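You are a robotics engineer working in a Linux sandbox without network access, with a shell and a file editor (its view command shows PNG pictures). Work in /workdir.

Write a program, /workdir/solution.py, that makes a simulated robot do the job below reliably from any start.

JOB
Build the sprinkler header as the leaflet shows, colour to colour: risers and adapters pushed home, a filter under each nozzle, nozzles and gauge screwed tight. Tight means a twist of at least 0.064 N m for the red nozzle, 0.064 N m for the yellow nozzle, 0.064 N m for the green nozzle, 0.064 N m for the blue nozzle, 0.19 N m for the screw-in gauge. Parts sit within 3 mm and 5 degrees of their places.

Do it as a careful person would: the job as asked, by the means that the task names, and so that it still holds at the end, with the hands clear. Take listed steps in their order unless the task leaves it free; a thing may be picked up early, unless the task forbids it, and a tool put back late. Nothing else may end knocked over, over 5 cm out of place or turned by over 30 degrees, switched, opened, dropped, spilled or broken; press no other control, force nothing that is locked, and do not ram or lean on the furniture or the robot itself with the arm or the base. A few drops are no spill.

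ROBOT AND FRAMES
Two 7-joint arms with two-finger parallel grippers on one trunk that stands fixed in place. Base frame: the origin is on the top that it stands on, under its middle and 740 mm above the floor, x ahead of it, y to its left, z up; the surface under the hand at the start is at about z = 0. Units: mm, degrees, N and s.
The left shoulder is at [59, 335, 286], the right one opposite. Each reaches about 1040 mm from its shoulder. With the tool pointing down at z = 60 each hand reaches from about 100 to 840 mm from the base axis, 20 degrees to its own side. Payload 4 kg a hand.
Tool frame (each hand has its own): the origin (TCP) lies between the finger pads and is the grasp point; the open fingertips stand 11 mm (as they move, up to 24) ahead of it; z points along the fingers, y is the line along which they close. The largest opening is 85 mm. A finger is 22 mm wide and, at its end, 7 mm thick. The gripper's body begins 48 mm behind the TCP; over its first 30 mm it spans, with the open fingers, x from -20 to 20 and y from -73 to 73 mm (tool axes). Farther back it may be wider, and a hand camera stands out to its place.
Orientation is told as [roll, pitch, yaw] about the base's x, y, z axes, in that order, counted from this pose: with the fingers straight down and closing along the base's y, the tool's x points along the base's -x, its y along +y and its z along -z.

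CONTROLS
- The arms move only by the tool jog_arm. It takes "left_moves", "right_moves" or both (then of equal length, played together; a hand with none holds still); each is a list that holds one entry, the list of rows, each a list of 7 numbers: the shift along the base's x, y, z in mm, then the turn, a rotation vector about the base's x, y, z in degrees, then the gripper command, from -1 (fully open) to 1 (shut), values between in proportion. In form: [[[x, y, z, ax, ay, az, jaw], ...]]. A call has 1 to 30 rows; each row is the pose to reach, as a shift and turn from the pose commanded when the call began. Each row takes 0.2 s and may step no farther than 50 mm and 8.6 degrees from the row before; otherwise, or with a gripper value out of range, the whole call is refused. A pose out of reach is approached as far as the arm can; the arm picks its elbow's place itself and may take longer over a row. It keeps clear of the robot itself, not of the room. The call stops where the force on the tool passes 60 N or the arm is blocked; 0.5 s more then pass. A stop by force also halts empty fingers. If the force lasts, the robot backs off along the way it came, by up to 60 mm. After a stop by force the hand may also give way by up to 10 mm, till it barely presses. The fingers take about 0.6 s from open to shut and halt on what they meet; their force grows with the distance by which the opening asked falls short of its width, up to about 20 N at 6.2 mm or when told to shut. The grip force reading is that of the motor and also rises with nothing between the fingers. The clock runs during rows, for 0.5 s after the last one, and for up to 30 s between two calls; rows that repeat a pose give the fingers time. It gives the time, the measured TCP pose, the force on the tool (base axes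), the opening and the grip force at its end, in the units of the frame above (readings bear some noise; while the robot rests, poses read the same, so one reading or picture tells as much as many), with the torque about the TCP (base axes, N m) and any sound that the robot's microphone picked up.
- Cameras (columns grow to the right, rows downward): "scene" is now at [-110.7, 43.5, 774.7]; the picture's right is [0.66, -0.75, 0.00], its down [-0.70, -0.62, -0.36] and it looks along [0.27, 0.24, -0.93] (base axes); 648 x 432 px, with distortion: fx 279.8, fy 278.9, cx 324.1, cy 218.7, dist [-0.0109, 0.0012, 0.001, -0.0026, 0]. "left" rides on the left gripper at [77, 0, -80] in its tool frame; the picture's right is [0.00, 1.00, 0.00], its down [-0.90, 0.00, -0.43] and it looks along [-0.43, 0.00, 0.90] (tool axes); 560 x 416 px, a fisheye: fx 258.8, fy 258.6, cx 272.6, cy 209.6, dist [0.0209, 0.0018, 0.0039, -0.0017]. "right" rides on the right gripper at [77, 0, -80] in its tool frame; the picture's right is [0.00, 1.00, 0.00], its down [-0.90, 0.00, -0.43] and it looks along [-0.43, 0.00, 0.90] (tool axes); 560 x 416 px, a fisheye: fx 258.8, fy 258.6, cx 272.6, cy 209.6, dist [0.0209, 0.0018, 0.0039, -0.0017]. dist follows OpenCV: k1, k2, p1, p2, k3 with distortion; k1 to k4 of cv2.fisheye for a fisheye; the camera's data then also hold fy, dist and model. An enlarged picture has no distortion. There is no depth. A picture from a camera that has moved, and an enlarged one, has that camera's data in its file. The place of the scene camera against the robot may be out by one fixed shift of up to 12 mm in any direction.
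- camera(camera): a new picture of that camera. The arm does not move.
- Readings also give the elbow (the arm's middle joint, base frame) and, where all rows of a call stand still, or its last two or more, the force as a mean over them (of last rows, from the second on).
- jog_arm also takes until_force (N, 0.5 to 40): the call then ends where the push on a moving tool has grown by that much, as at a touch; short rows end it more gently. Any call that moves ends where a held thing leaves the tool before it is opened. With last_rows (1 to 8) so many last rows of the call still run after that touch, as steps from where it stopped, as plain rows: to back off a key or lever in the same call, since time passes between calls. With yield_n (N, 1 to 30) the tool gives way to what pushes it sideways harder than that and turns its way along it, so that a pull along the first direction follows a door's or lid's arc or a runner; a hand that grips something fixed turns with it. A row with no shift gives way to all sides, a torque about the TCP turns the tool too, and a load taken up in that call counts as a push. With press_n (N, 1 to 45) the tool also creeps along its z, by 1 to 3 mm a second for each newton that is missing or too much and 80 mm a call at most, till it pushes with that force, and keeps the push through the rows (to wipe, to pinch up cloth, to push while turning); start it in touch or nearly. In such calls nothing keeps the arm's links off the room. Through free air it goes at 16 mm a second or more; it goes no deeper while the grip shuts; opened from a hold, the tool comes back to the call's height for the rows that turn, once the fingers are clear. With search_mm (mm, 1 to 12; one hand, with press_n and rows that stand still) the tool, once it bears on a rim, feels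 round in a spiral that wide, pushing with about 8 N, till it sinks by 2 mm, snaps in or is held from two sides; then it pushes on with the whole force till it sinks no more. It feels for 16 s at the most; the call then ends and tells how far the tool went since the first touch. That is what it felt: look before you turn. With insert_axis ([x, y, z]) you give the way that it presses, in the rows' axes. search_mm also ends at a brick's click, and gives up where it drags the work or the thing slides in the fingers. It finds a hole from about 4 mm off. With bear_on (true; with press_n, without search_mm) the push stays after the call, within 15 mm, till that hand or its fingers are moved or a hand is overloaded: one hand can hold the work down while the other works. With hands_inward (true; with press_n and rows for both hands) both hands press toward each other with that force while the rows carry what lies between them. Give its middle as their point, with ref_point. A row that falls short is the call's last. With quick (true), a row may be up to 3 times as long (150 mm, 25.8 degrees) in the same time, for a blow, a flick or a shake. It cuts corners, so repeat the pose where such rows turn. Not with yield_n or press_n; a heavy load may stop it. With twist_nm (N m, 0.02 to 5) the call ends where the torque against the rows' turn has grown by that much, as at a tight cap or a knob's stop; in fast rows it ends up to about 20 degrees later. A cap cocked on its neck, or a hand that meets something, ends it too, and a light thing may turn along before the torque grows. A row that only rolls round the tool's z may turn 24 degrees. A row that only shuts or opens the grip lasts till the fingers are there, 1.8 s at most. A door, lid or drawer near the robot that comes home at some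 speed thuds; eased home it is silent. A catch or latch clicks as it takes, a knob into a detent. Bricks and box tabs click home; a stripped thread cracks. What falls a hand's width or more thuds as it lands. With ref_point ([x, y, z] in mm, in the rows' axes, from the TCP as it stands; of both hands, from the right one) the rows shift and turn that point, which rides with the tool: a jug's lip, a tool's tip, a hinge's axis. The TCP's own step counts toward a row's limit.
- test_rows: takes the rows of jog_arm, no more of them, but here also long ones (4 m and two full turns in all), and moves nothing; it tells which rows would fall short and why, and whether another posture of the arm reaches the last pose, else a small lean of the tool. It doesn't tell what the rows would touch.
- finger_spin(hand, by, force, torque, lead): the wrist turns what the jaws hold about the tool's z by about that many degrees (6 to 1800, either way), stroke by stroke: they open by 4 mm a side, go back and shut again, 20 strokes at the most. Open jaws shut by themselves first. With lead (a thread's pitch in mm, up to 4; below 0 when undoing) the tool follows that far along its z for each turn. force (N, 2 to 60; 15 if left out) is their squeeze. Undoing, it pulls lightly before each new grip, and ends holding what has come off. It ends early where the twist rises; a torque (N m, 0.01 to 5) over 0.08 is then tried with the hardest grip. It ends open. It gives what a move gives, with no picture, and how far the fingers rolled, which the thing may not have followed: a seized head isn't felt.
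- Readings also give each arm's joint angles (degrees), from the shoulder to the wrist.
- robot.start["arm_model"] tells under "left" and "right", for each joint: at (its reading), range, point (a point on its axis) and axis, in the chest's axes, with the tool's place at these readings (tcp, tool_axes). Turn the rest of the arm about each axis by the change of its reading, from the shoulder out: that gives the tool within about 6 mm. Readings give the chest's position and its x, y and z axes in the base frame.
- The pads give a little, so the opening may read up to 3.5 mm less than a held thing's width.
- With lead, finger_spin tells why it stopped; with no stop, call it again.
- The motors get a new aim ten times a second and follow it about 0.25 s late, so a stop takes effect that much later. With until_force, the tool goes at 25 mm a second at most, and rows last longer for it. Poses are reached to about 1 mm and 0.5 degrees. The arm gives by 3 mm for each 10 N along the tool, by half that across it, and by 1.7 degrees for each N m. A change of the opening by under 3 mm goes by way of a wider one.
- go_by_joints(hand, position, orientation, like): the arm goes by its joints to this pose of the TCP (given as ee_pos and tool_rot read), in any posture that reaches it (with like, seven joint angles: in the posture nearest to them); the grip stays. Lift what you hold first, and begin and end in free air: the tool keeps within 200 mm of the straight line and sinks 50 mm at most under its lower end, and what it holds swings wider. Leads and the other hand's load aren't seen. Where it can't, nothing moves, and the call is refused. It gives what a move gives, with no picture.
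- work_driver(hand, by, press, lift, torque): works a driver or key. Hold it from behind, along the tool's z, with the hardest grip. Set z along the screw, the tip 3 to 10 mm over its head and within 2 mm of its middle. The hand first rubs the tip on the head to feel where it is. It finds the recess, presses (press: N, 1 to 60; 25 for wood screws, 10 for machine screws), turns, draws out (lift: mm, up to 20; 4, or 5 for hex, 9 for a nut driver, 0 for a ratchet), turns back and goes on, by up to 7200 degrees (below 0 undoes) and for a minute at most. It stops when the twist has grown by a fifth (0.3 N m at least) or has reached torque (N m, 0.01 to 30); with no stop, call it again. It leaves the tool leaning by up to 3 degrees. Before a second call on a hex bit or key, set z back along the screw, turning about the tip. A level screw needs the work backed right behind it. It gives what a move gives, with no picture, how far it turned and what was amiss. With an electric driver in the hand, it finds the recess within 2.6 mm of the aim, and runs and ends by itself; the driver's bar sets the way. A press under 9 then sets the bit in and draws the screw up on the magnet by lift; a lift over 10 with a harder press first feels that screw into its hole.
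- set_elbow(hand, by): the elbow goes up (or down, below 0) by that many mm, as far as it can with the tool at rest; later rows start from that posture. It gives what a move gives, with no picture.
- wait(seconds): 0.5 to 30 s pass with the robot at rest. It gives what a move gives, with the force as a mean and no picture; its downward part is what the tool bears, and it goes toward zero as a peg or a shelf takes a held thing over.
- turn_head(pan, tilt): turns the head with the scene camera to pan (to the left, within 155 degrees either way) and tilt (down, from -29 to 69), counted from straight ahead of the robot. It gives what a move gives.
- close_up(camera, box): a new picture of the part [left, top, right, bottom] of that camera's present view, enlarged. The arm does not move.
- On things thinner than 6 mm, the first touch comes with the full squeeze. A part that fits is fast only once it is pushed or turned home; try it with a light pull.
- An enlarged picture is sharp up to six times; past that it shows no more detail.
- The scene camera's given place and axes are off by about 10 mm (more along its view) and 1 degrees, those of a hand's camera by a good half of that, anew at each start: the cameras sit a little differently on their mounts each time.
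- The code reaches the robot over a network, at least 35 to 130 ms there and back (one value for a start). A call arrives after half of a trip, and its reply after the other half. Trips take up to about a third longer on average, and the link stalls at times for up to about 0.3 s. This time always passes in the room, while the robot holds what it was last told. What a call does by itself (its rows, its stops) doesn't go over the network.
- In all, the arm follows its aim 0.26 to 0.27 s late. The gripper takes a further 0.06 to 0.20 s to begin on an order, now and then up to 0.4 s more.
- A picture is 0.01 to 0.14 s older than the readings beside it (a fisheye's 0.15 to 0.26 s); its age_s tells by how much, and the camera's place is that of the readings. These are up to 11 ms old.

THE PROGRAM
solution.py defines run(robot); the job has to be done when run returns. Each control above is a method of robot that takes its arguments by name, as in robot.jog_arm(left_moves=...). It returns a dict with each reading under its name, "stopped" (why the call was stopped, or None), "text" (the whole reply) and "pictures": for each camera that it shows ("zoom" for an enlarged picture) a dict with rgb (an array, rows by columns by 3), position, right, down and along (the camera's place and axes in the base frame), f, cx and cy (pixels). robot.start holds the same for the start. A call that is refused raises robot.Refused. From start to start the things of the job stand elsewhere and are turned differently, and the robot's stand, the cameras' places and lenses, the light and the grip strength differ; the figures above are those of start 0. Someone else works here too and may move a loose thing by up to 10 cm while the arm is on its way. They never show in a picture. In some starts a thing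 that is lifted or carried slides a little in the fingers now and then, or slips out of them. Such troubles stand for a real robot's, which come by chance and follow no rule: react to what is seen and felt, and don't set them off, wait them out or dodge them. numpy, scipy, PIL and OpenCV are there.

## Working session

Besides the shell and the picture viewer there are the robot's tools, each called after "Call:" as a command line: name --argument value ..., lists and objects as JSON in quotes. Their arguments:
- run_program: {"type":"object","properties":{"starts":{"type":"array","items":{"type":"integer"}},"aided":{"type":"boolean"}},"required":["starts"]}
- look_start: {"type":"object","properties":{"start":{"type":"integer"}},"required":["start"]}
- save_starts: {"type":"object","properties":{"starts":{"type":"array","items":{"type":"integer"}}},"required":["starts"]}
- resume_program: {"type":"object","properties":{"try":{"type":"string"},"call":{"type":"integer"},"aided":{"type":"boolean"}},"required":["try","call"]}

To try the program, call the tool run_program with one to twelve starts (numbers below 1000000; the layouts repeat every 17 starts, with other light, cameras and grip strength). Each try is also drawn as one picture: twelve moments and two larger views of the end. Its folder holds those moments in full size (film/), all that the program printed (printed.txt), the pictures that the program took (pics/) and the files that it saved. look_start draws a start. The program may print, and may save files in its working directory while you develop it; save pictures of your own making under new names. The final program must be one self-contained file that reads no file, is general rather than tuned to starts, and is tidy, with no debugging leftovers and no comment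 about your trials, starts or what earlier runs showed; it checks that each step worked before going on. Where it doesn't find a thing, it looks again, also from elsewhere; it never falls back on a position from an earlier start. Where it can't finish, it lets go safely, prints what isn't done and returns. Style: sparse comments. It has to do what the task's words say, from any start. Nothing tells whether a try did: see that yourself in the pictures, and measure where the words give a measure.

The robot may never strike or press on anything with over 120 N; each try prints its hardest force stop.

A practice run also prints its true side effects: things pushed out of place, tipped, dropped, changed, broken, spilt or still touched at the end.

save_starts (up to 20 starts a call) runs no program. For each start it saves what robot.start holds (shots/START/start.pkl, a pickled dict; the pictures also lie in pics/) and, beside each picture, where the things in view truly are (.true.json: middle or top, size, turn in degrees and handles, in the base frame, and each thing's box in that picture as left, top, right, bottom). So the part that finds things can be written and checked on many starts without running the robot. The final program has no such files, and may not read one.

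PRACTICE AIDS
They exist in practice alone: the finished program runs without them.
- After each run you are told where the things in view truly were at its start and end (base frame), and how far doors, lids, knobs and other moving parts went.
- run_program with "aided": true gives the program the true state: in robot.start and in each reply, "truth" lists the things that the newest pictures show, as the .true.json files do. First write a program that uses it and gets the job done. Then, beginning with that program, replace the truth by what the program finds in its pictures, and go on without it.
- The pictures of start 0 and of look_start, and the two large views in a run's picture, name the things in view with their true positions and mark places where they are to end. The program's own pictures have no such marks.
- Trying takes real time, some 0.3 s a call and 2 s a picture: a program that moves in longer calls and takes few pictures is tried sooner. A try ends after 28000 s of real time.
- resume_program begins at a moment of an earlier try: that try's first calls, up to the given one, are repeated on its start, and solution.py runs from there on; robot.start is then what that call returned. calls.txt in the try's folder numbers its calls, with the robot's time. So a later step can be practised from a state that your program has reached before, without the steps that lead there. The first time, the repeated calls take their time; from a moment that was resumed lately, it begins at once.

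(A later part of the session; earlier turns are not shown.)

Call:
run_program --starts '[0,2,4,5,8,13,14,16]' --aided true

```text
start 0: the program ran to its end; ended at 2140 s after 753 calls; force stops 0; side effects: none; picture: runs/023_start0/film.png
truly, at the start (base frame, mm): filter screen middle [118.0, -56.0, 27.0], turned -98.0 degrees; filter screen middle [112.0, -101.0, 27.0], turned -98.0 degrees; filter screen middle [163.0, -62.0, 27.0], turned -98.0 degrees; filter screen middle [157.0, -107.0, 27.0], turned -98.0 degrees; red-collared riser middle [162.0, 523.0, 43.0], turned -59.0 degrees; red spray adapter middle [345.0, 270.0, 24.0], turned -81.0 degrees; red nozzle middle [101.0, 202.0, 13.0], turned -114.0 degrees; yellow-collared riser middle [183.0, 605.0, 52.0], turned -59.0 degrees; yellow spray adapter middle [213.0, 248.0, 24.0], turned -95.0 degrees; yellow nozzle middle [261.0, 277.0, 13.0], turned -97.0 degrees; green-collared riser middle [132.0, 575.0, 61.0], turned -59.0 degrees; green spray adapter middle [262.0, 383.0, 24.0], turned -115.0 degrees; green nozzle middle [332.0, 56.0, 13.0], turned -66.0 degrees; blue-collared riser middle [214.0, 554.0, 70.0], turned -59.0 degrees; blue spray adapter middle [161.0, 248.0, 24.0], turned -123.0 degrees; blue nozzle middle [226.0, 149.0, 13.0], turned -92.0 degrees
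truly, at the end (base frame, mm): filter screen middle [118.0, -56.0, 27.0], turned -98.0 degrees; filter screen middle [112.0, -101.0, 27.0], turned -98.0 degrees; filter screen middle [163.0, -62.0, 27.0], turned -98.0 degrees; filter screen middle [157.0, -107.0, 27.0], turned -98.0 degrees; red-collared riser middle [300.0, 300.0, 80.0], turned -74.0 degrees; red spray adapter middle [329.0, 390.0, 13.0], turned -174.0 degrees; red nozzle middle [101.0, 202.0, 13.0], turned -114.0 degrees; yellow-collared riser middle [300.0, 230.0, 89.0], turned -72.0 degrees; yellow spray adapter middle [300.0, 230.0, 140.0], turned 177.0 degrees; yellow nozzle middle [210.0, 331.0, 13.0], turned -42.0 degrees; green-collared riser middle [301.0, 160.0, 98.0], turned -155.0 degrees; green spray adapter middle [230.0, 430.0, 24.0], turned -85.0 degrees; green nozzle middle [332.0, 56.0, 13.0], turned -66.0 degrees; blue-collared riser middle [301.0, 89.0, 108.0], turned 101.0 degrees; blue spray adapter middle [158.0, 248.0, 24.0], turned -125.0 degrees; blue nozzle middle [226.0, 149.0, 13.0], turned -92.0 degrees
Setback: forced drop.
Setback: forced drop.
Setback: the right arm did not arrive (stopped (right hand): the held thing left the tool; the commanded pose is now the measured one).
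Setback: the right arm cannot go there (it found no way there; nothing moved).
Setback: the right arm cannot go there (it found no way there; nothing moved).
Setback: forced drop.
Setback: forced drop.
Setback: the red adapter cannot be reached.
Setback: the red adapter cannot be reached.
Setback: the red adapter cannot be reached.
Setback: something is in the way beside the red adapter.
Setback: the yellow adapter is not as it was.
Setback: the right arm cannot go there (it found no way there; nothing moved).
Setback: the right arm cannot go there (it found no way there; nothing moved).
Not done: red adapter

start 2: the program ran to its end; ended at 542 s after 188 calls; force stops 0; side effects: none; picture: runs/023_start2/film.png
truly, at the start (base frame, mm): filter screen middle [189.0, -240.0, 27.0], turned -57.0 degrees; filter screen middle [214.0, -278.0, 27.0], turned -57.0 degrees; filter screen middle [227.0, -215.0, 27.0], turned -57.0 degrees; filter screen middle [252.0, -253.0, 27.0], turned -57.0 degrees; red-collared riser middle [211.0, 356.0, 43.0], turned -66.0 degrees; red spray adapter middle [93.0, 205.0, 24.0], turned -94.0 degrees; red nozzle middle [189.0, -60.0, 13.0], turned -90.0 degrees; yellow-collared riser middle [241.0, 435.0, 52.0], turned -66.0 degrees; yellow spray adapter middle [147.0, 116.0, 24.0], turned -120.0 degrees; yellow nozzle middle [291.0, 137.0, 13.0], turned -114.0 degrees; green-collared riser middle [186.0, 411.0, 61.0], turned -66.0 degrees; green spray adapter middle [294.0, 235.0, 24.0], turned -93.0 degrees; green nozzle middle [93.0, -72.0, 13.0], turned -65.0 degrees; blue-collared riser middle [266.0, 380.0, 70.0], turned -66.0 degrees; blue spray adapter middle [205.0, 102.0, 24.0], turned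 -81.0 degrees; blue nozzle middle [134.0, 41.0, 13.0], turned -104.0 degrees
truly, at the end (base frame, mm): filter screen middle [189.0, -240.0, 27.0], turned -57.0 degrees; filter screen middle [214.0, -278.0, 27.0], turned -57.0 degrees; filter screen middle [227.0, -215.0, 27.0], turned -57.0 degrees; filter screen middle [252.0, -253.0, 27.0], turned -57.0 degrees; red-collared riser middle [211.0, 356.0, 43.0], turned -66.0 degrees; red spray adapter middle [93.0, 205.0, 24.0], turned -94.0 degrees; red nozzle middle [189.0, -60.0, 13.0], turned -90.0 degrees; yellow-collared riser middle [241.0, 435.0, 52.0], turned -66.0 degrees; yellow spray adapter middle [147.0, 116.0, 24.0], turned -120.0 degrees; yellow nozzle middle [161.0, 201.0, 13.0], turned -114.0 degrees; green-collared riser middle [186.0, 411.0, 61.0], turned -66.0 degrees; green spray adapter middle [294.0, 235.0, 24.0], turned -93.0 degrees; green nozzle middle [93.0, -72.0, 13.0], turned -65.0 degrees; blue-collared riser middle [266.0, 380.0, 70.0], turned -66.0 degrees; blue spray adapter middle [205.0, 102.0, 24.0], turned -81.0 degrees; blue nozzle middle [134.0, 41.0, 13.0], turned -104.0 degrees
Setback: forced drop.
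Setback: no clear way for the left arm.
Setback: no clear way for the left arm.
~^^^^^^^^^^^^^^^^^^^^^^^^^^^^^^^^^^^^^^^^^^^^^^^^^^
  File "solution.py", line 1829, in match
    m = _match(view, *a, **k)
  File "solution.py", line 322, in match
    scores = compare(view, shape, foot, axis, shifts)
  File "solution.py", line 293, in compare
    scores[1] *= (0.03 + lookup(view.paints[name], pixels) @ rows[:, 3] / area) ** (np.sqrt(area) / total)
                         ~~~~~~^^^^^^^^^^^^^^^^^^^^^^^^^^^
  File "solution.py", line 168, in lookup
    flat = pixels.astype(np.float32).reshape(-1, pixels.shape[-2], 2)
ValueError: cannot reshape array of size 0 into shape (0,2)

start 4: the program ran to its end; ended at 2957 s after 1009 calls; force stops 0; side effects: none; picture: runs/023_start4/film.png
truly, at the start (base frame, mm): filter screen middle [147.0, -5.0, 27.0], turned -59.0 degrees; filter screen middle [171.0, -45.0, 27.0], turned -59.0 degrees; filter screen middle [187.0, 18.0, 27.0], turned -59.0 degrees; filter screen middle [210.0, -21.0, 27.0], turned -59.0 degrees; red-collared riser middle [253.0, 603.0, 43.0], turned -92.0 degrees; red spray adapter middle [266.0, 347.0, 24.0], turned -103.0 degrees; red nozzle middle [255.0, 216.0, 13.0], turned -104.0 degrees; yellow-collared riser middle [314.0, 661.0, 52.0], turned -92.0 degrees; yellow spray adapter middle [333.0, 274.0, 24.0], turned -96.0 degrees; yellow nozzle middle [163.0, 308.0, 13.0], turned -62.0 degrees; green-collared riser middle [255.0, 663.0, 61.0], turned -92.0 degrees; green spray adapter middle [120.0, 416.0, 24.0], turned -115.0 degrees; green nozzle middle [340.0, 142.0, 13.0], turned -72.0 degrees; blue-collared riser middle [313.0, 601.0, 70.0], turned -92.0 degrees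; blue spray adapter middle [226.0, 407.0, 24.0], turned -128.0 degrees; blue nozzle middle [182.0, 229.0, 13.0], turned -84.0 degrees
truly, at the end (base frame, mm): filter screen middle [147.0, -5.0, 27.0], turned -59.0 degrees; filter screen middle [171.0, -45.0, 27.0], turned -59.0 degrees; filter screen middle [300.0, 400.0, 140.0], turned 62.0 degrees; filter screen middle [210.0, -21.0, 27.0], turned -59.0 degrees; red-collared riser middle [300.0, 400.0, 80.0], turned -96.0 degrees; red spray adapter middle [301.0, 400.0, 122.0], turned -89.0 degrees; red nozzle middle [210.0, 150.0, 13.0], turned -119.0 degrees; yellow-collared riser middle [301.0, 330.0, 89.0], turned 103.0 degrees; yellow spray adapter middle [302.0, 330.0, 140.0], turned -96.0 degrees; yellow nozzle middle [110.0, 189.0, 13.0], turned -51.0 degrees; green-collared riser middle [300.0, 260.0, 98.0], turned 154.0 degrees; green spray adapter middle [128.0, 470.0, 13.0], turned -150.0 degrees; green nozzle middle [340.0, 142.0, 13.0], turned -72.0 degrees; blue-collared riser middle [300.0, 190.0, 107.0], turned 148.0 degrees; blue spray adapter middle [301.0, 190.0, 176.0], turned -180.0 degrees; blue nozzle middle [182.0, 229.0, 13.0], turned -84.0 degrees
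Setback: forced drop.
Setback: the gauge did not stay on.
Setback: forced drop.
Setback: the red adapter is not as it was.
Setback: forced drop.
Setback: forced drop.
Setback: the right arm cannot go there (it found no way there; nothing moved).
Setback: the right arm cannot go there (it found no way there; nothing moved).
Setback: the right arm cannot go there (it found no way there; nothing moved).
Setback: the right arm cannot go there (it found no way there; nothing moved).
Setback: the right arm cannot go there (it found no way there; nothing moved).
Setback: the right arm cannot go there (it found no way there; nothing moved).
Setback: the right arm cannot go there (it found no way there; nothing moved).
Setback: forced drop.
Setback: the filter cannot be reached.
Setback: the fingers missed the filter.
Setback: the left arm cannot go there (it found no way there; nothing moved).
Not done: green adapter

start 5: the program ran to its end; ended at 1470 s after 703 calls; force stops 0; side effects: none; picture: runs/023_start5/film.png
truly, at the start (base frame, mm): filter screen middle [305.0, 96.0, 27.0], turned -115.0 degrees; filter screen middle [286.0, 54.0, 27.0], turned -115.0 degrees; filter screen middle [347.0, 77.0, 27.0], turned -115.0 degrees; filter screen middle [328.0, 35.0, 27.0], turned -115.0 degrees; red-collared riser middle [161.0, 649.0, 43.0], turned -102.0 degrees; red spray adapter middle [331.0, 370.0, 24.0], turned -123.0 degrees; red nozzle middle [261.0, 189.0, 13.0], turned -66.0 degrees; yellow-collared riser middle [232.0, 695.0, 52.0], turned -102.0 degrees; yellow spray adapter middle [270.0, 318.0, 24.0], turned -89.0 degrees; yellow nozzle middle [183.0, 374.0, 13.0], turned -112.0 degrees; green-collared riser middle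 [173.0, 707.0, 61.0], turned -102.0 degrees; green spray adapter middle [89.0, 426.0, 24.0], turned -65.0 degrees; green nozzle middle [147.0, 182.0, 13.0], turned -103.0 degrees; blue-collared riser middle [219.0, 636.0, 70.0], turned -102.0 degrees; blue spray adapter middle [232.0, 412.0, 24.0], turned -65.0 degrees; blue nozzle middle [344.0, 172.0, 13.0], turned -72.0 degrees
truly, at the end (base frame, mm): filter screen middle [305.0, 96.0, 27.0], turned -115.0 degrees; filter screen middle [286.0, 54.0, 27.0], turned -115.0 degrees; filter screen middle [347.0, 77.0, 27.0], turned -115.0 degrees; filter screen middle [328.0, 35.0, 27.0], turned -115.0 degrees; red-collared riser middle [301.0, 400.0, 80.0], turned -148.0 degrees; red spray adapter middle [331.0, 370.0, 24.0], turned -123.0 degrees; red nozzle middle [210.0, 250.0, 13.0], turned -66.0 degrees; yellow-collared riser middle [300.0, 330.0, 89.0], turned -66.0 degrees; yellow spray adapter middle [230.0, 330.0, 24.0], turned -89.0 degrees; yellow nozzle middle [71.0, 150.0, 13.0], turned -62.0 degrees; green-collared riser middle [299.0, 219.0, 75.0], turned -180.0 degrees; green spray adapter middle [89.0, 426.0, 24.0], turned -65.0 degrees; green nozzle middle [147.0, 182.0, 13.0], turned -103.0 degrees; blue-collared riser middle [442.0, 248.0, 12.0], turned -143.0 degrees; blue spray adapter middle [232.0, 412.0, 24.0], turned -65.0 degrees; blue nozzle middle [344.0, 172.0, 13.0], turned -72.0 degrees
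Setback: forced drop.
Setback: forced drop.
Setback: the green riser has slipped out.
Setback: the green riser is nowhere to be seen.
Setback: the green riser is nowhere to be seen.
Setback: the green riser is nowhere to be seen.
Setback: the green riser is nowhere to be seen.
Setback: the blue riser did not stay on.
~^^^^^^^^^^^^^^^^^^^^^^^^^^^^^^^^^^^^^^^^^^^^^^^^^^
  File "solution.py", line 1829, in match
    m = _match(view, *a, **k)
  File "solution.py", line 322, in match
    scores = compare(view, shape, foot, axis, shifts)
  File "solution.py", line 293, in compare
    scores[1] *= (0.03 + lookup(view.paints[name], pixels) @ rows[:, 3] / area) ** (np.sqrt(area) / total)
                         ~~~~~~^^^^^^^^^^^^^^^^^^^^^^^^^^^
  File "solution.py", line 168, in lookup
    flat = pixels.astype(np.float32).reshape(-1, pixels.shape[-2], 2)
ValueError: cannot reshape array of size 0 into shape (0,2)

start 8: the program ran to its end; ended at 2066 s after 864 calls; force stops 0; side effects: none; picture: runs/023_start8/film.png
truly, at the start (base frame, mm): filter screen middle [247.0, -198.0, 27.0], turned -103.0 degrees; filter screen middle [237.0, -243.0, 27.0], turned -103.0 degrees; filter screen middle [292.0, -209.0, 27.0], turned -103.0 degrees; filter screen middle [282.0, -254.0, 27.0], turned -103.0 degrees; red spray adapter middle [111.0, 114.0, 24.0], turned -51.0 degrees; red nozzle middle [191.0, -52.0, 13.0], turned -72.0 degrees; yellow-collared riser middle [227.0, 462.0, 52.0], turned -99.0 degrees; yellow spray adapter middle [214.0, 124.0, 24.0], turned -83.0 degrees; yellow nozzle middle [165.0, 48.0, 13.0], turned -112.0 degrees; green spray adapter middle [215.0, 300.0, 24.0], turned -97.0 degrees; green nozzle middle [41.0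, -94.0, 13.0], turned -71.0 degrees; blue-collared riser middle [217.0, 402.0, 70.0], turned -99.0 degrees; blue spray adapter middle [217.0, 214.0, 24.0], turned -102.0 degrees; blue nozzle middle [290.0, 21.0, 13.0], turned -52.0 degrees; screw-in gauge middle [339.0, -244.0, 42.0], turned -103.0 degrees; header leaflet middle [533.0, 87.0, 141.0], turned -85.0 degrees
truly, at the end (base frame, mm): filter screen middle [250.0, -60.0, 194.0], turned -115.0 degrees; filter screen middle [250.0, 80.0, 158.0], turned 132.0 degrees; filter screen middle [250.0, 10.0, 176.0], turned -128.0 degrees; filter screen middle [250.0, 150.0, 140.0], turned -5.0 degrees; red-collared riser middle [250.0, 150.0, 80.0], turned 66.0 degrees; red spray adapter middle [250.0, 150.0, 122.0], turned -51.0 degrees; red nozzle middle [191.0, -52.0, 13.0], turned -72.0 degrees; yellow-collared riser middle [250.0, 80.0, 89.0], turned -101.0 degrees; yellow spray adapter middle [250.0, 80.0, 140.0], turned -87.0 degrees; yellow nozzle middle [165.0, 48.0, 13.0], turned -112.0 degrees; green-collared riser middle [250.0, 10.0, 98.0], turned -105.0 degrees; green spray adapter middle [250.0, 10.0, 158.0], turned -88.0 degrees; green nozzle middle [41.0, -94.0, 13.0], turned -71.0 degrees; blue-collared riser middle [250.0, -60.0, 107.0], turned -104.0 degrees; blue spray adapter middle [250.0, -60.0, 176.0], turned -157.0 degrees; blue nozzle middle [290.0, 21.0, 13.0], turned -52.0 degrees
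Setback: forced drop.
Setback: the right arm cannot go there (it found no way there; nothing moved).
Setback: the right arm cannot go there (it found no way there; nothing moved).
Setback: the right arm cannot go there (it found no way there; nothing moved).
Setback: no clear way for the right arm.
Setback: the right arm cannot go there (it found no way there; nothing moved).
Setback: the right arm cannot go there (it found no way there; nothing moved).
Setback: no clear way for the right arm.
Setback: forced drop.
Setback: no clear way for the right arm.
Setback: forced drop.
Setback: the green adapter is not as it was.
Setback: forced drop.
Setback: forced drop.
Setback: the filter is not as it was.
Setback: the left arm cannot go there (it found no way there; nothing moved).
Setback: no clear way for the left arm.
Setback: forced drop.
Not done: gauge

start 13: the program ran to its end; ended at 1549 s after 709 calls; force stops 0; side effects: none; picture: runs/023_start13/film.png
truly, at the start (base frame, mm): filter screen middle [230.0, -239.0, 27.0], turned -67.0 degrees; filter screen middle [248.0, -281.0, 27.0], turned -67.0 degrees; filter screen middle [272.0, -221.0, 27.0], turned -67.0 degrees; filter screen middle [290.0, -263.0, 27.0], turned -67.0 degrees; red-collared riser middle [258.0, 390.0, 43.0], turned -109.0 degrees; red spray adapter middle [214.0, 210.0, 24.0], turned -113.0 degrees; red nozzle middle [50.0, 63.0, 13.0], turned -88.0 degrees; yellow-collared riser middle [334.0, 428.0, 52.0], turned -109.0 degrees; yellow spray adapter middle [294.0, 173.0, 24.0], turned -114.0 degrees; yellow nozzle middle [205.0, 135.0, 13.0], turned -82.0 degrees; green-collared riser middle [277.0, 447.0, 61.0], turned -109.0 degrees; green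 spray adapter middle [53.0, 218.0, 24.0], turned -55.0 degrees; green nozzle middle [89.0, -29.0, 13.0], turned -84.0 degrees; blue-collared riser middle [315.0, 371.0, 70.0], turned -109.0 degrees; blue spray adapter middle [158.0, 173.0, 24.0], turned -111.0 degrees; blue nozzle middle [194.0, -55.0, 13.0], turned -128.0 degrees
truly, at the end (base frame, mm): filter screen middle [249.0, 79.0, 158.0], turned -7.0 degrees; filter screen middle [248.0, -280.0, 27.0], turned -67.0 degrees; filter screen middle [250.0, 10.0, 176.0], turned -7.0 degrees; filter screen middle [290.0, -262.0, 27.0], turned -67.0 degrees; red-collared riser middle [250.0, 150.0, 80.0], turned 59.0 degrees; red spray adapter middle [293.0, 209.0, 13.0], turned 178.0 degrees; red nozzle middle [50.0, 63.0, 13.0], turned -88.0 degrees; yellow-collared riser middle [250.0, 79.0, 89.0], turned 111.0 degrees; yellow spray adapter middle [249.0, 79.0, 140.0], turned -98.0 degrees; yellow nozzle middle [377.0, 415.0, 12.0], turned 143.0 degrees; green-collared riser middle [250.0, 10.0, 98.0], turned 84.0 degrees; green spray adapter middle [250.0, 10.0, 158.0], turned -68.0 degrees; green nozzle middle [250.0, 11.0, 190.0], turned 11.0 degrees; blue-collared riser middle [19.0, -161.0, 12.0], turned 89.0 degrees; blue spray adapter middle [158.0, 173.0, 24.0], turned -111.0 degrees; blue nozzle middle [194.0, -55.0, 13.0], turned -128.0 degrees
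Setback: forced drop.
Setback: something is in the way beside the red riser.
Setback: forced drop.
Setback: no clear way for the left arm.
Setback: no clear way for the left arm.
Setback: no clear way for the left arm.
Setback: no clear way for the left arm.
Setback: forced drop.
Setback: the red adapter cannot be reached.
Setback: the red adapter cannot be reached.
Setback: the red adapter cannot be reached.
Setback: the red adapter cannot be reached.
Setback: the green adapter cannot be reached.
Setback: forced drop.
Setback: forced drop.
Setback: the yellow nozzle cannot be reached.
Setback: the yellow nozzle cannot be reached.
Setback: the yellow nozzle cannot be reached.
Setback: the yellow nozzle cannot be reached.
Not done: blue riser, red adapter, yellow nozzle

start 14: the program ran to its end; ended at 198 s after 110 calls; force stops 0; side effects: none; picture: runs/023_start14/film.png
truly, at the start (base frame, mm): filter screen middle [296.0, -509.0, 27.0], turned -120.0 degrees; filter screen middle [273.0, -549.0, 27.0], turned -120.0 degrees; filter screen middle [336.0, -532.0, 27.0], turned -120.0 degrees; filter screen middle [313.0, -572.0, 27.0], turned -120.0 degrees; red-collared riser middle [72.0, 94.0, 43.0], turned -101.0 degrees; red spray adapter middle [219.0, -175.0, 24.0], turned -128.0 degrees; red nozzle middle [70.0, -251.0, 13.0], turned -101.0 degrees; yellow-collared riser middle [142.0, 142.0, 52.0], turned -101.0 degrees; yellow spray adapter middle [278.0, -254.0, 24.0], turned -97.0 degrees; yellow nozzle middle [143.0, -235.0, 13.0], turned -81.0 degrees; green-collared riser middle [83.0, 153.0, 61.0], turned -101.0 degrees; green spray adapter middle [90.0, -63.0, 24.0], turned -129.0 degrees; green nozzle middle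 [293.0, -318.0, 13.0], turned -111.0 degrees; blue-collared riser middle [131.0, 83.0, 70.0], turned -101.0 degrees; blue spray adapter middle [169.0, -94.0, 24.0], turned -92.0 degrees; blue nozzle middle [153.0, -192.0, 13.0], turned -84.0 degrees
truly, at the end (base frame, mm): filter screen middle [296.0, -509.0, 27.0], turned -120.0 degrees; filter screen middle [273.0, -549.0, 27.0], turned -120.0 degrees; filter screen middle [313.0, -572.0, 27.0], turned -120.0 degrees; red-collared riser middle [72.0, 94.0, 43.0], turned -101.0 degrees; red spray adapter middle [101.0, -140.0, 24.0], turned -152.0 degrees; red nozzle middle [70.0, -251.0, 13.0], turned -101.0 degrees; yellow-collared riser middle [142.0, 142.0, 52.0], turned -101.0 degrees; yellow spray adapter middle [278.0, -254.0, 24.0], turned -97.0 degrees; yellow nozzle middle [143.0, -235.0, 13.0], turned -81.0 degrees; green-collared riser middle [83.0, 153.0, 61.0], turned -101.0 degrees; green spray adapter middle [90.0, -63.0, 24.0], turned -129.0 degrees; green nozzle middle [293.0, -318.0, 13.0], turned -111.0 degrees; blue-collared riser middle [131.0, 83.0, 70.0], turned -101.0 degrees; blue spray adapter middle [169.0, -94.0, 24.0], turned -92.0 degrees; blue nozzle middle [153.0, -192.0, 13.0], turned -84.0 degrees; riser block middle [107.0, 118.0, 13.0], turned -101.0 degrees
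~^^^^^^^^^^^^^^^^^^^^^^^^^^^^^^^^^^^^^^^^^^^^^^^^^^
  File "solution.py", line 1829, in match
    m = _match(view, *a, **k)
  File "solution.py", line 322, in match
    scores = compare(view, shape, foot, axis, shifts)
  File "solution.py", line 293, in compare
    scores[1] *= (0.03 + lookup(view.paints[name], pixels) @ rows[:, 3] / area) ** (np.sqrt(area) / total)
                         ~~~~~~^^^^^^^^^^^^^^^^^^^^^^^^^^^
  File "solution.py", line 168, in lookup
    flat = pixels.astype(np.float32).reshape(-1, pixels.shape[-2], 2)
ValueError: cannot reshape array of size 0 into shape (0,2)

start 16: the program ran to its end; ended at 4121 s after 439 calls; force stops 0; side effects: sh gauge on the floor; picture: runs/023_start16/film.png
truly, at the start (base frame, mm): filter screen middle [138.0, 67.0, 27.0], turned -87.0 degrees; filter screen middle [141.0, 21.0, 27.0], turned -87.0 degrees; filter screen middle [184.0, 70.0, 27.0], turned -87.0 degrees; filter screen middle [187.0, 24.0, 27.0], turned -87.0 degrees; red-collared riser middle [74.0, 678.0, 43.0], turned -99.0 degrees; red spray adapter middle [107.0, 542.0, 24.0], turned -109.0 degrees; red nozzle middle [292.0, 300.0, 13.0], turned -100.0 degrees; yellow-collared riser middle [142.0, 728.0, 52.0], turned -99.0 degrees; yellow spray adapter middle [182.0, 405.0, 24.0], turned -115.0 degrees; yellow nozzle middle [205.0, 350.0, 13.0], turned -98.0 degrees; green-collared riser middle [83.0, 738.0, 61.0], turned -99.0 degrees; green spray adapter middle [162.0, 535.0, 24.0], turned -115.0 degrees; green nozzle middle [208.0, 194.0, 13.0], turned -78.0 degrees; blue-collared riser middle [133.0, 669.0, 70.0], turned -99.0 degrees; blue spray adapter middle [154.0, 477.0, 24.0], turned -58.0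 degrees; blue nozzle middle [208.0, 291.0, 13.0], turned -98.0 degrees
truly, at the end (base frame, mm): filter screen middle [138.0, 67.0, 27.0], turned -87.0 degrees; filter screen middle [141.0, 21.0, 27.0], turned -87.0 degrees; filter screen middle [184.0, 70.0, 27.0], turned -87.0 degrees; filter screen middle [187.0, 24.0, 27.0], turned -87.0 degrees; red-collared riser middle [74.0, 678.0, 43.0], turned -99.0 degrees; red spray adapter middle [107.0, 542.0, 24.0], turned -109.0 degrees; red nozzle middle [141.0, 160.0, 13.0], turned -45.0 degrees; yellow-collared riser middle [142.0, 728.0, 52.0], turned -99.0 degrees; yellow spray adapter middle [20.0, 501.0, 24.0], turned -69.0 degrees; yellow nozzle middle [22.0, 581.0, 13.0], turned -73.0 degrees; green-collared riser middle [83.0, 738.0, 61.0], turned -99.0 degrees; green spray adapter middle [162.0, 535.0, 24.0], turned -115.0 degrees; green nozzle middle [208.0, 194.0, 13.0], turned -78.0 degrees; blue-collared riser middle [133.0, 669.0, 70.0], turned -99.0 degrees; blue spray adapter middle [154.0, 477.0, 24.0], turned -58.0 degrees; blue nozzle middle [180.0, 239.0, 13.0], turned -139.0 degrees
Setback: forced drop.
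Setback: the gauge cannot be reached.
Setback: the gauge cannot be reached.
Setback: the gauge cannot be reached.
Setback: the gauge is not as it was.
Not done: gauge
```

```bash
cd /workdir; cat > dev/ev.sh <<'E'
#!/bin/bash
# dev/ev.sh log [from to]: events only
grep -n "" $1 | sed -n "${2:-1},${3:-\$}p" | grep -E "^[0-9]+:(####|> (pick|search|nudge|step|set_down|tighten|tamp|straighten|abandon)|! step|< (suspects|shove)|   match identify|   put|.*REFUSED|.*turn_head|.*left the|.*thud)" | sed -E 's/ +/ /g; s/\[ /[/g; s/ rss[0-9]+//; s/ ?ax\[-?0.0, -?0.0, 1.0\]//; s/ f\[[^]]*\]//' | cut -c1-${W:-170}
E
chmod +x dev/ev.sh; for s in 0 2 4 5 8 13 14 16; do grep -o "cpu[0-9]* rss[0-9]*" runs/023_start$s/log.txt | tail -1; done | tr '\n' ';'; echo; dev/ev.sh runs/023_start0/log.txt 100
```

```text
cpu1500 rss526;cpu453 rss458;cpu1780 rss472;cpu469 rss544;cpu1047 rss445;cpu626 rss464;cpu74 rss404;cpu5442 rss528;
100: put green adapter [262.2 383.9 0. ] [0.0, 0.0, 1.0] 
101: put red nozzle [101.2 202.3 0. ] [0.0, 0.0, 1.0] 
102: put green riser [131.5 574.8 10. ] [0.0, 0.0, 1.0] 
103: put filter [113.1 -101.2 12. ] [0.0, 0.0, 1.0] 
104: put yellow nozzle [261. 276.7 0. ] [0.0, 0.0, 1.0] 
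105: put filter [118.2 -56. 12. ] [0.0, 0.0, 1.0] 
106: put blue riser [213.8 553.3 10. ] [0.0, 0.0, 1.0] 
107: put yellow riser [183.3 605.3 10. ] [0.0, 0.0, 1.0] 
113:> pick Plan(103 left green adapter lean-10 sp14 at[259.1 384.2 44.6] to[230.4 429.6 0. ]) cpu63
135:> set_down left [[230.4 429.6 0. ] [0. 0. 1.]] cpu66
151: put green adapter [230.4 429.6 0. ] [0.0, 0.0, 1.0] from [262.2 382.8 0. ]
160:> pick Plan(50 right yellow nozzle lean0 sp14 at[260.2 274.3 31.3] to[210.4 329.6 0. ]) cpu74
180:> set_down right [[210.4 329.6 0. ] [0. 0. 1.]] cpu78
194: put yellow nozzle [210.4 329.6 0. ] [0.0, 0.0, 1.0] from [260.7 277.5 -0. ]
202:> step gauge None 0 cpu84
205:> pick Plan(51 left gauge lean0 sp14 at[214.2 -91.4 67. ] to[300.5 369.6 52. ]) cpu84
231:#### DROP gauge [291.8 259. 123.3]
235:! step: forced drop
238:> step gauge None 0 cpu87
240:> search gauge cpu87
244:< suspects <6>
246: match identify M([276.4 285.7 5.6] ax[-0.79, 0.33, 0.52] e0.33 p0.71 r0.13 s0.47)
248: match identify M([109.5 516. 5.6] ax[0.43, -0.74, 0.52] e0.28 p0.37 r0.11 s0.21)
250: match identify M([209.7 240.6 21.6] ax[-0.92, -0.39, 0.0] e0.19 p0.55 r0.00 s0.21)
253:< suspects <7>
255: match identify M([195.3 244.6 5.6] ax[-0.61, -0.61, 0.52] e0.15 p0.67 r0.05 s0.20)
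257: match identify M([195.2 244.4 5.6] ax[-0.61, -0.61, 0.52] e0.17 p0.66 r0.04 s0.22)
259: match identify M([276.4 282.6 5.6] ax[-0.74, 0.43, 0.52] e0.31 p0.57 r0.00 s0.35)
262:< suspects <7>
264: match identify M([206.6 330.9 21.6] ax[-0.9, -0.44, 0.0] e0.45 p0.57 r0.00 s0.52)
266: match identify M([206.6 330.9 21.6] ax[-0.9, -0.44, 0.0] e0.45 p0.57 r0.00 s0.52)
268: match identify M([192.7 328.6 21.6] ax[0.99, 0.12, 0.0] e0.21 p0.52 r0.00 s0.22)
271:< suspects <8>
273: match identify M([276.4 285.5 5.6] ax[-0.77, 0.38, 0.52] e0.37 p0.68 r0.00 s0.50)
275: match identify M([334.2 473.1 0. ] e0.23 p0.63 r0.04 s0.28)
277: match identify M([247.1 534.8 21.6] ax[-0.79, -0.62, 0.0] e0.27 p0.58 r0.00 s0.31)
280:< suspects <10>
282: match identify M([273.1 284.1 5.6] ax[-0.77, 0.38, 0.52] e0.22 p0.79 r0.49 s0.56)
284: match identify M([210.8 510.7 21.6] ax[-0.83, -0.56, 0.0] e0.28 p0.81 r0.00 s0.46)
286: match identify M([96.9 390.2 21.6] ax[0.5, 0.87, 0.0] e0.47 p0.39 r0.00 s0.36)
289:< suspects [[103.2 358.5 22.3] [85.8 304.7 22.3] [233.9 -63.5 11.6] [108.9 -66.1 52.3]]
291: match identify M([98.4 382.8 5.6] ax[0.28, -0.81, 0.52] e0.24 p0.60 r0.24 s0.29)
293: match identify M([67.8 316.9 5.6] ax[0.71, -0.48, 0.52] e0.33 p0.71 r0.11 s0.47)
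295: match identify M([247. -45.4 51.6] ax[0.99, -0.12, 0.0] e0.18 p0.44 r0.03 s0.16)
298:< suspects <9>
300: match identify M([274.8 280.8 5.6] ax[-0.77, 0.38, 0.52] e0.45 p0.75 r0.00 s0.67)
301: put gauge [274.8 280.8 5.6] [-0.77, 0.38, 0.52] 
302:> pick Plan(202 right gauge lean59 sp7 at[247. 294.4 28.2] to[150.4 109.6 0. ]) cpu905
312: put gauge [276.4 288.6 5.6] [-0.81, 0.27, 0.52] from [274.8 280.8 5.6]
323:> set_down right [[150.4 109.6 0. ] [0. 0. 1.]] cpu908
343: put gauge [150.4 109.6 0. ] [0.0, 0.0, 1.0] from [276.4 288.6 5.6]
347:> pick Plan(77 right gauge lean10 sp14 at[153.2 109.4 50.6] to[300.5 369.6 52. ]) cpu913
356: match identify M([150.3 107.6 0. ] e0.49 p0.84 r0.34 s0.83)
394:> step riser red 1 cpu941
397:> pick Plan(66 left red riser lean-10 sp14 at[164.9 523.1 72.6] to[300.4 299.6 47.5]) cpu941
424:#### DROP red riser [242.7 384. 166.1]
425: 272 t1019 l jog_ [0.9 6.9 -1.7 0. 0. 0. -0.4] -> [247. 392.3 225.2] [0. -10. -165.] F [0.6 -0.2 -0.5] gap 57.8 q ['heard: thud']
428:! step: forced drop
431:> step riser red 1 cpu944
433:> search red riser cpu944
436:< suspects [[252.5 311.2 13.8]]
438: match identify M([248.9 352.9 11.9] ax[0.07, -1.0, 0.04] e0.46 p0.93 r0.00 s0.86)
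439: put red riser [248.9 352.9 11.9] [0.07, -1.0, 0.04] 
440:> pick Plan(117 right red riser lean90E sp14 at[241.2 319.8 32.3] to[114.1 117.7 11.9] ax[0.5, -0.87, 0.04]) cpu960
455:> set_down right [[114.1 117.7 11.9] [0.5 -0.9 0. ]] cpu963
467: put red riser [114.1 117.7 11.9] [0.5, -0.87, 0.04] from [247.8 353.8 11.9]
470:> search red riser cpu963
474:< suspects [[131. 79.1 13.8]]
476: match identify M([109.3 116.7 11.9] ax[0.5, -0.87, 0.04] e0.51 p0.97 r0.00 s0.99)
477: put red riser [109.3 116.7 11.9] [0.5, -0.87, 0.04] 
478:> pick Plan(51 right red riser lean90E sp14 at[129.2 90.6 28.8] to[154.1 97.7 11.9] ax[0.5, -0.87, 0.04]) cpu982
494:> set_down right [[154.1 97.7 11.9] [0.5 -0.9 0. ]] cpu986
497: 315 t1118 r go_b -> [139.5 85.5 112.1] [0. -12. -152.] F [1.2 -0.4 -0.7] gap 0.0 q [74 35 1 99 -10 56 -38] stopped (right hand): the held thing left the tool; the co
498:! hover: the right arm did not arrive (stopped (right hand): the held thing left the tool; the commanded pose is now the measured one)
499:! set_down: the right arm did not arrive (stopped (right hand): the held thing left the tool; the commanded pose is now the measured one)
500:! prepare: the right arm did not arrive (stopped (right hand): the held thing left the tool; the commanded pose is now the measured one)
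501:! step: the right arm did not arrive (stopped (right hand): the held thing left the tool; the commanded pose is now the measured one)
504:> step riser red 1 cpu986
506:> search red riser cpu986
510:< suspects [[91.5 150.4 13.8]]
512: match identify M([72.6 189.2 11.9] ax[0.44, -0.9, 0.04] e0.58 p0.96 r0.21 s1.12)
513: put red riser [72.6 189.2 11.9] [0.44, -0.9, 0.04] 
514:> pick Plan(160 right red riser lean73 sp14 at[92.5 148.3 28.8] to[150.4 149.6 0. ]) cpu1001
529:> set_down right [[150.4 149.6 0. ] [0. 0. 1.]] cpu1004
532: 333 go_by_joints REFUSED it found no way there; nothing moved
536:! step: the right arm cannot go there (it found no way there; nothing moved)
538:> step riser red 1 cpu1005
539:> set_down right [[54.1 61.5 11.9] [0.5 0.9 0. ]] cpu1006
554: put red riser [54.1 61.5 11.9] [0.5, 0.87, 0.04] from [71.6 189.2 11.9]
558:> search red riser cpu1008
562:< suspects [[75.2 98. 13.8]]
564: match identify M([53.9 61.1 11.9] ax[0.5, 0.87, 0.04] e0.62 p1.00 r0.84 s1.47)
565: put red riser [53.9 61.1 11.9] [0.5, 0.87, 0.04] 
568: 349 turn_head {'pan': -23.17306714463485, 'tilt': 60} None
569:> pick Plan(134 right red riser lean73 sp14 at[76.6 100.5 28.8] to[70.4 69.6 0. ]) cpu1020
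586:> set_down right [[70.4 69.6 0. ] [0. 0. 1.]] cpu1023
589: 364 go_by_joints REFUSED it found no way there; nothing moved
593:! step: the right arm cannot go there (it found no way there; nothing moved)
595:> step riser red 1 cpu1023
596:> set_down right [[42.2 53.4 11.9] [0.9 0.5 0. ]] cpu1024
608: put red riser [42.2 53.4 11.9] [0.87, 0.5, 0.04] from [53.4 60.8 11.9]
612:> search red riser cpu1027
616:< suspects [[79.6 76.4 13.8]]
618: match identify M([42.5 54.7 11.9] ax[0.87, 0.5, 0.04] e0.62 p0.99 r0.85 s1.44)
619: put red riser [42.5 54.7 11.9] [0.87, 0.5, 0.04] 
620:> pick Plan(102 right red riser lean43 sp14 at[84.2 78.8 27.1] to[90.4 89.6 0. ]) cpu1044
634:> set_down right [[90.4 89.6 0. ] [0. 0. 1.]] cpu1046
646: put red riser [90.4 89.6 0. ] [0.0, 0.0, 1.0] from [42.3 54.2 11.9]
650:> pick Plan(33 right red riser lean0 sp14 at[90.4 89.6 61. ] to[300.4 299.6 47.5]) cpu1049
693:> tamp red riser 1 cpu1056
709:> step riser yellow 2 cpu1057
712:> pick Plan(30 left yellow riser lean0 sp14 at[183.3 605.2 89. ] to[300.4 229.6 47.5]) cpu1057
733:#### DROP yellow riser [181.5 606.3 141.4]
734: 447 t1380 l jog_ [7.5 -1.8 2. 0. 0. 0. -0.3] -> [189.5 603.4 222.9] [-0. 0. 160.] F [0.2 -0.5 -0.5] gap 57.2 q ['heard: thud']
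737:! step: forced drop
740:> step riser yellow 2 cpu1059
742:> search yellow riser cpu1059
745:< suspects [[144. 774.2 13.8] [189.4 220.7 13.8]]
747: match identify M([201.6 758.2 11.1] ax[-0.97, 0.26, 0.04] e0.66 p1.02 r0.00 s1.35)
748: put yellow riser [201.6 758.2 11.1] [-0.97, 0.26, 0.04] 
749:> pick Plan(99 left yellow riser lean-58 sp14 at[137.8 775.3 28.9] to[110.4 689.6 0. ]) cpu1081
768:> set_down left [[110.4 689.6 0. ] [0. 0. 1.]] cpu1085
784: put yellow riser [110.4 689.6 0. ] [0.0, 0.0, 1.0] from [201.8 758.8 11.1]
788:> pick Plan(16 left yellow riser lean0 sp14 at[110.4 689.6 79. ] to[300.4 229.6 47.5]) cpu1089
832:> step riser green 3 cpu1095
835:> pick Plan(20 left green riser lean0 sp14 at[131.1 574.3 107. ] to[300.3 159.6 47.5]) cpu1095
877:> step riser blue 4 cpu1101
880:> pick Plan(18 left blue riser lean0 sp14 at[213.6 553.6 125. ] to[300.2 89.6 47.5]) cpu1101
926:> step adapter red 1 cpu1109
929:> pick Plan(43 left red adapter lean0 sp14 at[345.1 268.8 43. ] to[300.4 299.6 97.5]) cpu1109
951:#### DROP red adapter [331.8 291.3 193.5]
952: 583 t1614 l jog_ [-0.9 -0.1 2.6 0. 0. 0. -0.3] -> [330.5 291.9 238.6] [0. -0. -150.] F [-0.1 0.1 -0.1] gap 56.4 q ['heard: thud']
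955:! step: forced drop
958:> step adapter red 1 cpu1112
960:> search red adapter cpu1112
963:< suspects [[330. 401.4 13.3]]
965: match identify M([329.3 413. 13.3] ax[0.07, -1.0, 0.0] e0.45 p0.98 r0.68 s1.10)
966: put red adapter [329.3 413. 13.3] [0.07, -1.0, 0.0] 
967:> nudge red adapter cpu1137
968:< shove_needed [90 False]
969:< shove_needed [15 True]
970:< shove_needed [90 True]
971:< shove_needed [0 False]
973:! step: the red adapter cannot be reached
975:> step adapter red 1 cpu1182
977:> search red adapter cpu1182
980:< suspects [[329.9 406.1 13.3]]
982: match identify M([327.5 414.1 13.3] ax[0.07, -1.0, 0.0] e0.60 p0.93 r0.00 s1.12)
983: put red adapter [327.5 414.1 13.3] [0.07, -1.0, 0.0] 
984:> nudge red adapter cpu1209
985:< shove_needed [90 True]
986:< shove_needed [15 True]
987:< shove_needed [70 True]
988:< shove_needed [0 False]
990:! step: the red adapter cannot be reached
992:> step adapter red 1 cpu1249
994:> search red adapter cpu1249
997:< suspects [[329.1 403.9 13.3]]
999: match identify M([327.5 413.6 13.3] ax[0.07, -1.0, 0.0] e0.57 p0.90 r0.00 s1.03)
1000: put red adapter [327.5 413.6 13.3] [0.07, -1.0, 0.0] 
1001:> nudge red adapter cpu1276
1002:< shove_needed [90 True]
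1003:< shove_needed [15 True]
1004:< shove_needed [70 True]
1005:< shove_needed [0 False]
1007:! step: the red adapter cannot be reached
1009:> step adapter red 1 cpu1307
1011:> search red adapter cpu1307
1014:< suspects [[330.2 403.4 13.3]]
1016: match identify M([327.9 412.9 13.3] ax[0.14, -0.99, 0.0] e0.49 p0.84 r0.00 s0.83)
1017: put red adapter [327.9 412.9 13.3] [0.14, -0.99, 0.0] 
1018:> pick Plan(152 left red adapter lean90E sp14 at[341.2 390.5 31.3] to[46.4 689.6 13.3] ax[1.0, 0.0, 0.0]) cpu1331
1028:! step: something is in the way beside the red adapter
1030:#### FAILED ('adapter', 'red', 1)
1031:> step adapter yellow 2 cpu1335
1034:> pick Plan(27 right yellow adapter lean0 sp14 at[212. 248.6 43. ] to[300.4 229.6 115.5]) cpu1335
1047:! step: the yellow adapter is not as it was
1049:> step adapter yellow 2 cpu1338
1051:> search yellow adapter cpu1338
1055:< suspects [[198.9 232.1 13.3] [212.7 -50.9 13.3] [138.8 -57.3 13.3]]
1057: match identify M([206.7 236.9 13.3] ax[-0.87, -0.5, 0.0] e0.59 p1.00 r0.00 s1.19)
1058: put yellow adapter [206.7 236.9 13.3] [-0.87, -0.5, 0.0] 
1059:> pick Plan(62 right yellow adapter lean90E sp14 at[185.9 224.9 26.3] to[109.6 101.6 13.3] ax[0.87, -0.5, 0.0]) cpu1382
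1075:> set_down right [[109.6 101.6 13.3] [0.9 -0.5 0. ]] cpu1384
1088: put yellow adapter [109.6 101.6 13.3] [0.87, -0.5, 0.0] from [206.1 238.3 13.3]
1091:> search yellow adapter cpu1384
1095:< suspects [[121.1 97.5 13.3]]
1097: match identify M([111.6 102.1 13.3] ax[0.87, -0.5, 0.0] e0.57 p0.95 r0.00 s1.08)
1098: put yellow adapter [111.6 102.1 13.3] [0.87, -0.5, 0.0] 
1099:> pick Plan(114 right yellow adapter lean60 sp14 at[144.1 83.3 28.5] to[70.4 89.6 0. ]) cpu1412
1118:> set_down right [[70.4 89.6 0. ] [0. 0. 1.]] cpu1415
1121: 656 go_by_joints REFUSED it found no way there; nothing moved
1125:! step: the right arm cannot go there (it found no way there; nothing moved)
1127:> step adapter yellow 2 cpu1415
1128:> set_down right [[86.4 89.6 13.3] [1. 0. 0.]] cpu1417
1141: put yellow adapter [86.4 89.6 13.3] [1.0, 0.0, 0.0] from [111.8 101.7 13.3]
1145:> search yellow adapter cpu1420
1149:< suspects [[97.4 89. 13.3]]
1151: match identify M([86.5 88.9 13.3] ax[1.0, 0.0, 0.0] e0.47 p0.87 r0.71 s1.02)
1152: put yellow adapter [86.5 88.9 13.3] [1.0, 0.0, 0.0] 
1153:> pick Plan(130 right yellow adapter lean75 sp14 at[120.5 88.9 28.8] to[130.4 149.6 0. ]) cpu1447
1169:> set_down right [[130.4 149.6 0. ] [0. 0. 1.]] cpu1450
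1172: 682 go_by_joints REFUSED it found no way there; nothing moved
1176:! step: the right arm cannot go there (it found no way there; nothing moved)
1178:> step adapter yellow 2 cpu1451
1179:> set_down right [[69.6 77.6 13.3] [0.9 0.5 0. ]] cpu1452
1194: put yellow adapter [69.6 77.6 13.3] [0.87, 0.5, 0.0] from [86.3 89. 13.3]
1198:> search yellow adapter cpu1455
1202:< suspects [[80.5 83.4 13.3]]
1204: match identify M([71.7 78.3 13.3] ax[0.87, 0.5, 0.0] e0.43 p0.96 r0.64 s1.02)
1205: put yellow adapter [71.7 78.3 13.3] [0.87, 0.5, 0.0] 
1206:> pick Plan(121 right yellow adapter lean-45 sp14 at[104.9 97.5 27.4] to[70.4 69.6 0. ]) cpu1481
1224:> set_down right [[70.4 69.6 0. ] [0. 0. 1.]] cpu1484
1245: put yellow adapter [70.4 69.6 0. ] [0.0, 0.0, 1.0] from [69.7 78.1 13.3]
1249:> pick Plan(52 right yellow adapter lean-10 sp14 at[72.4 71.6 44.6] to[300.4 229.6 115.5]) cpu1492
```

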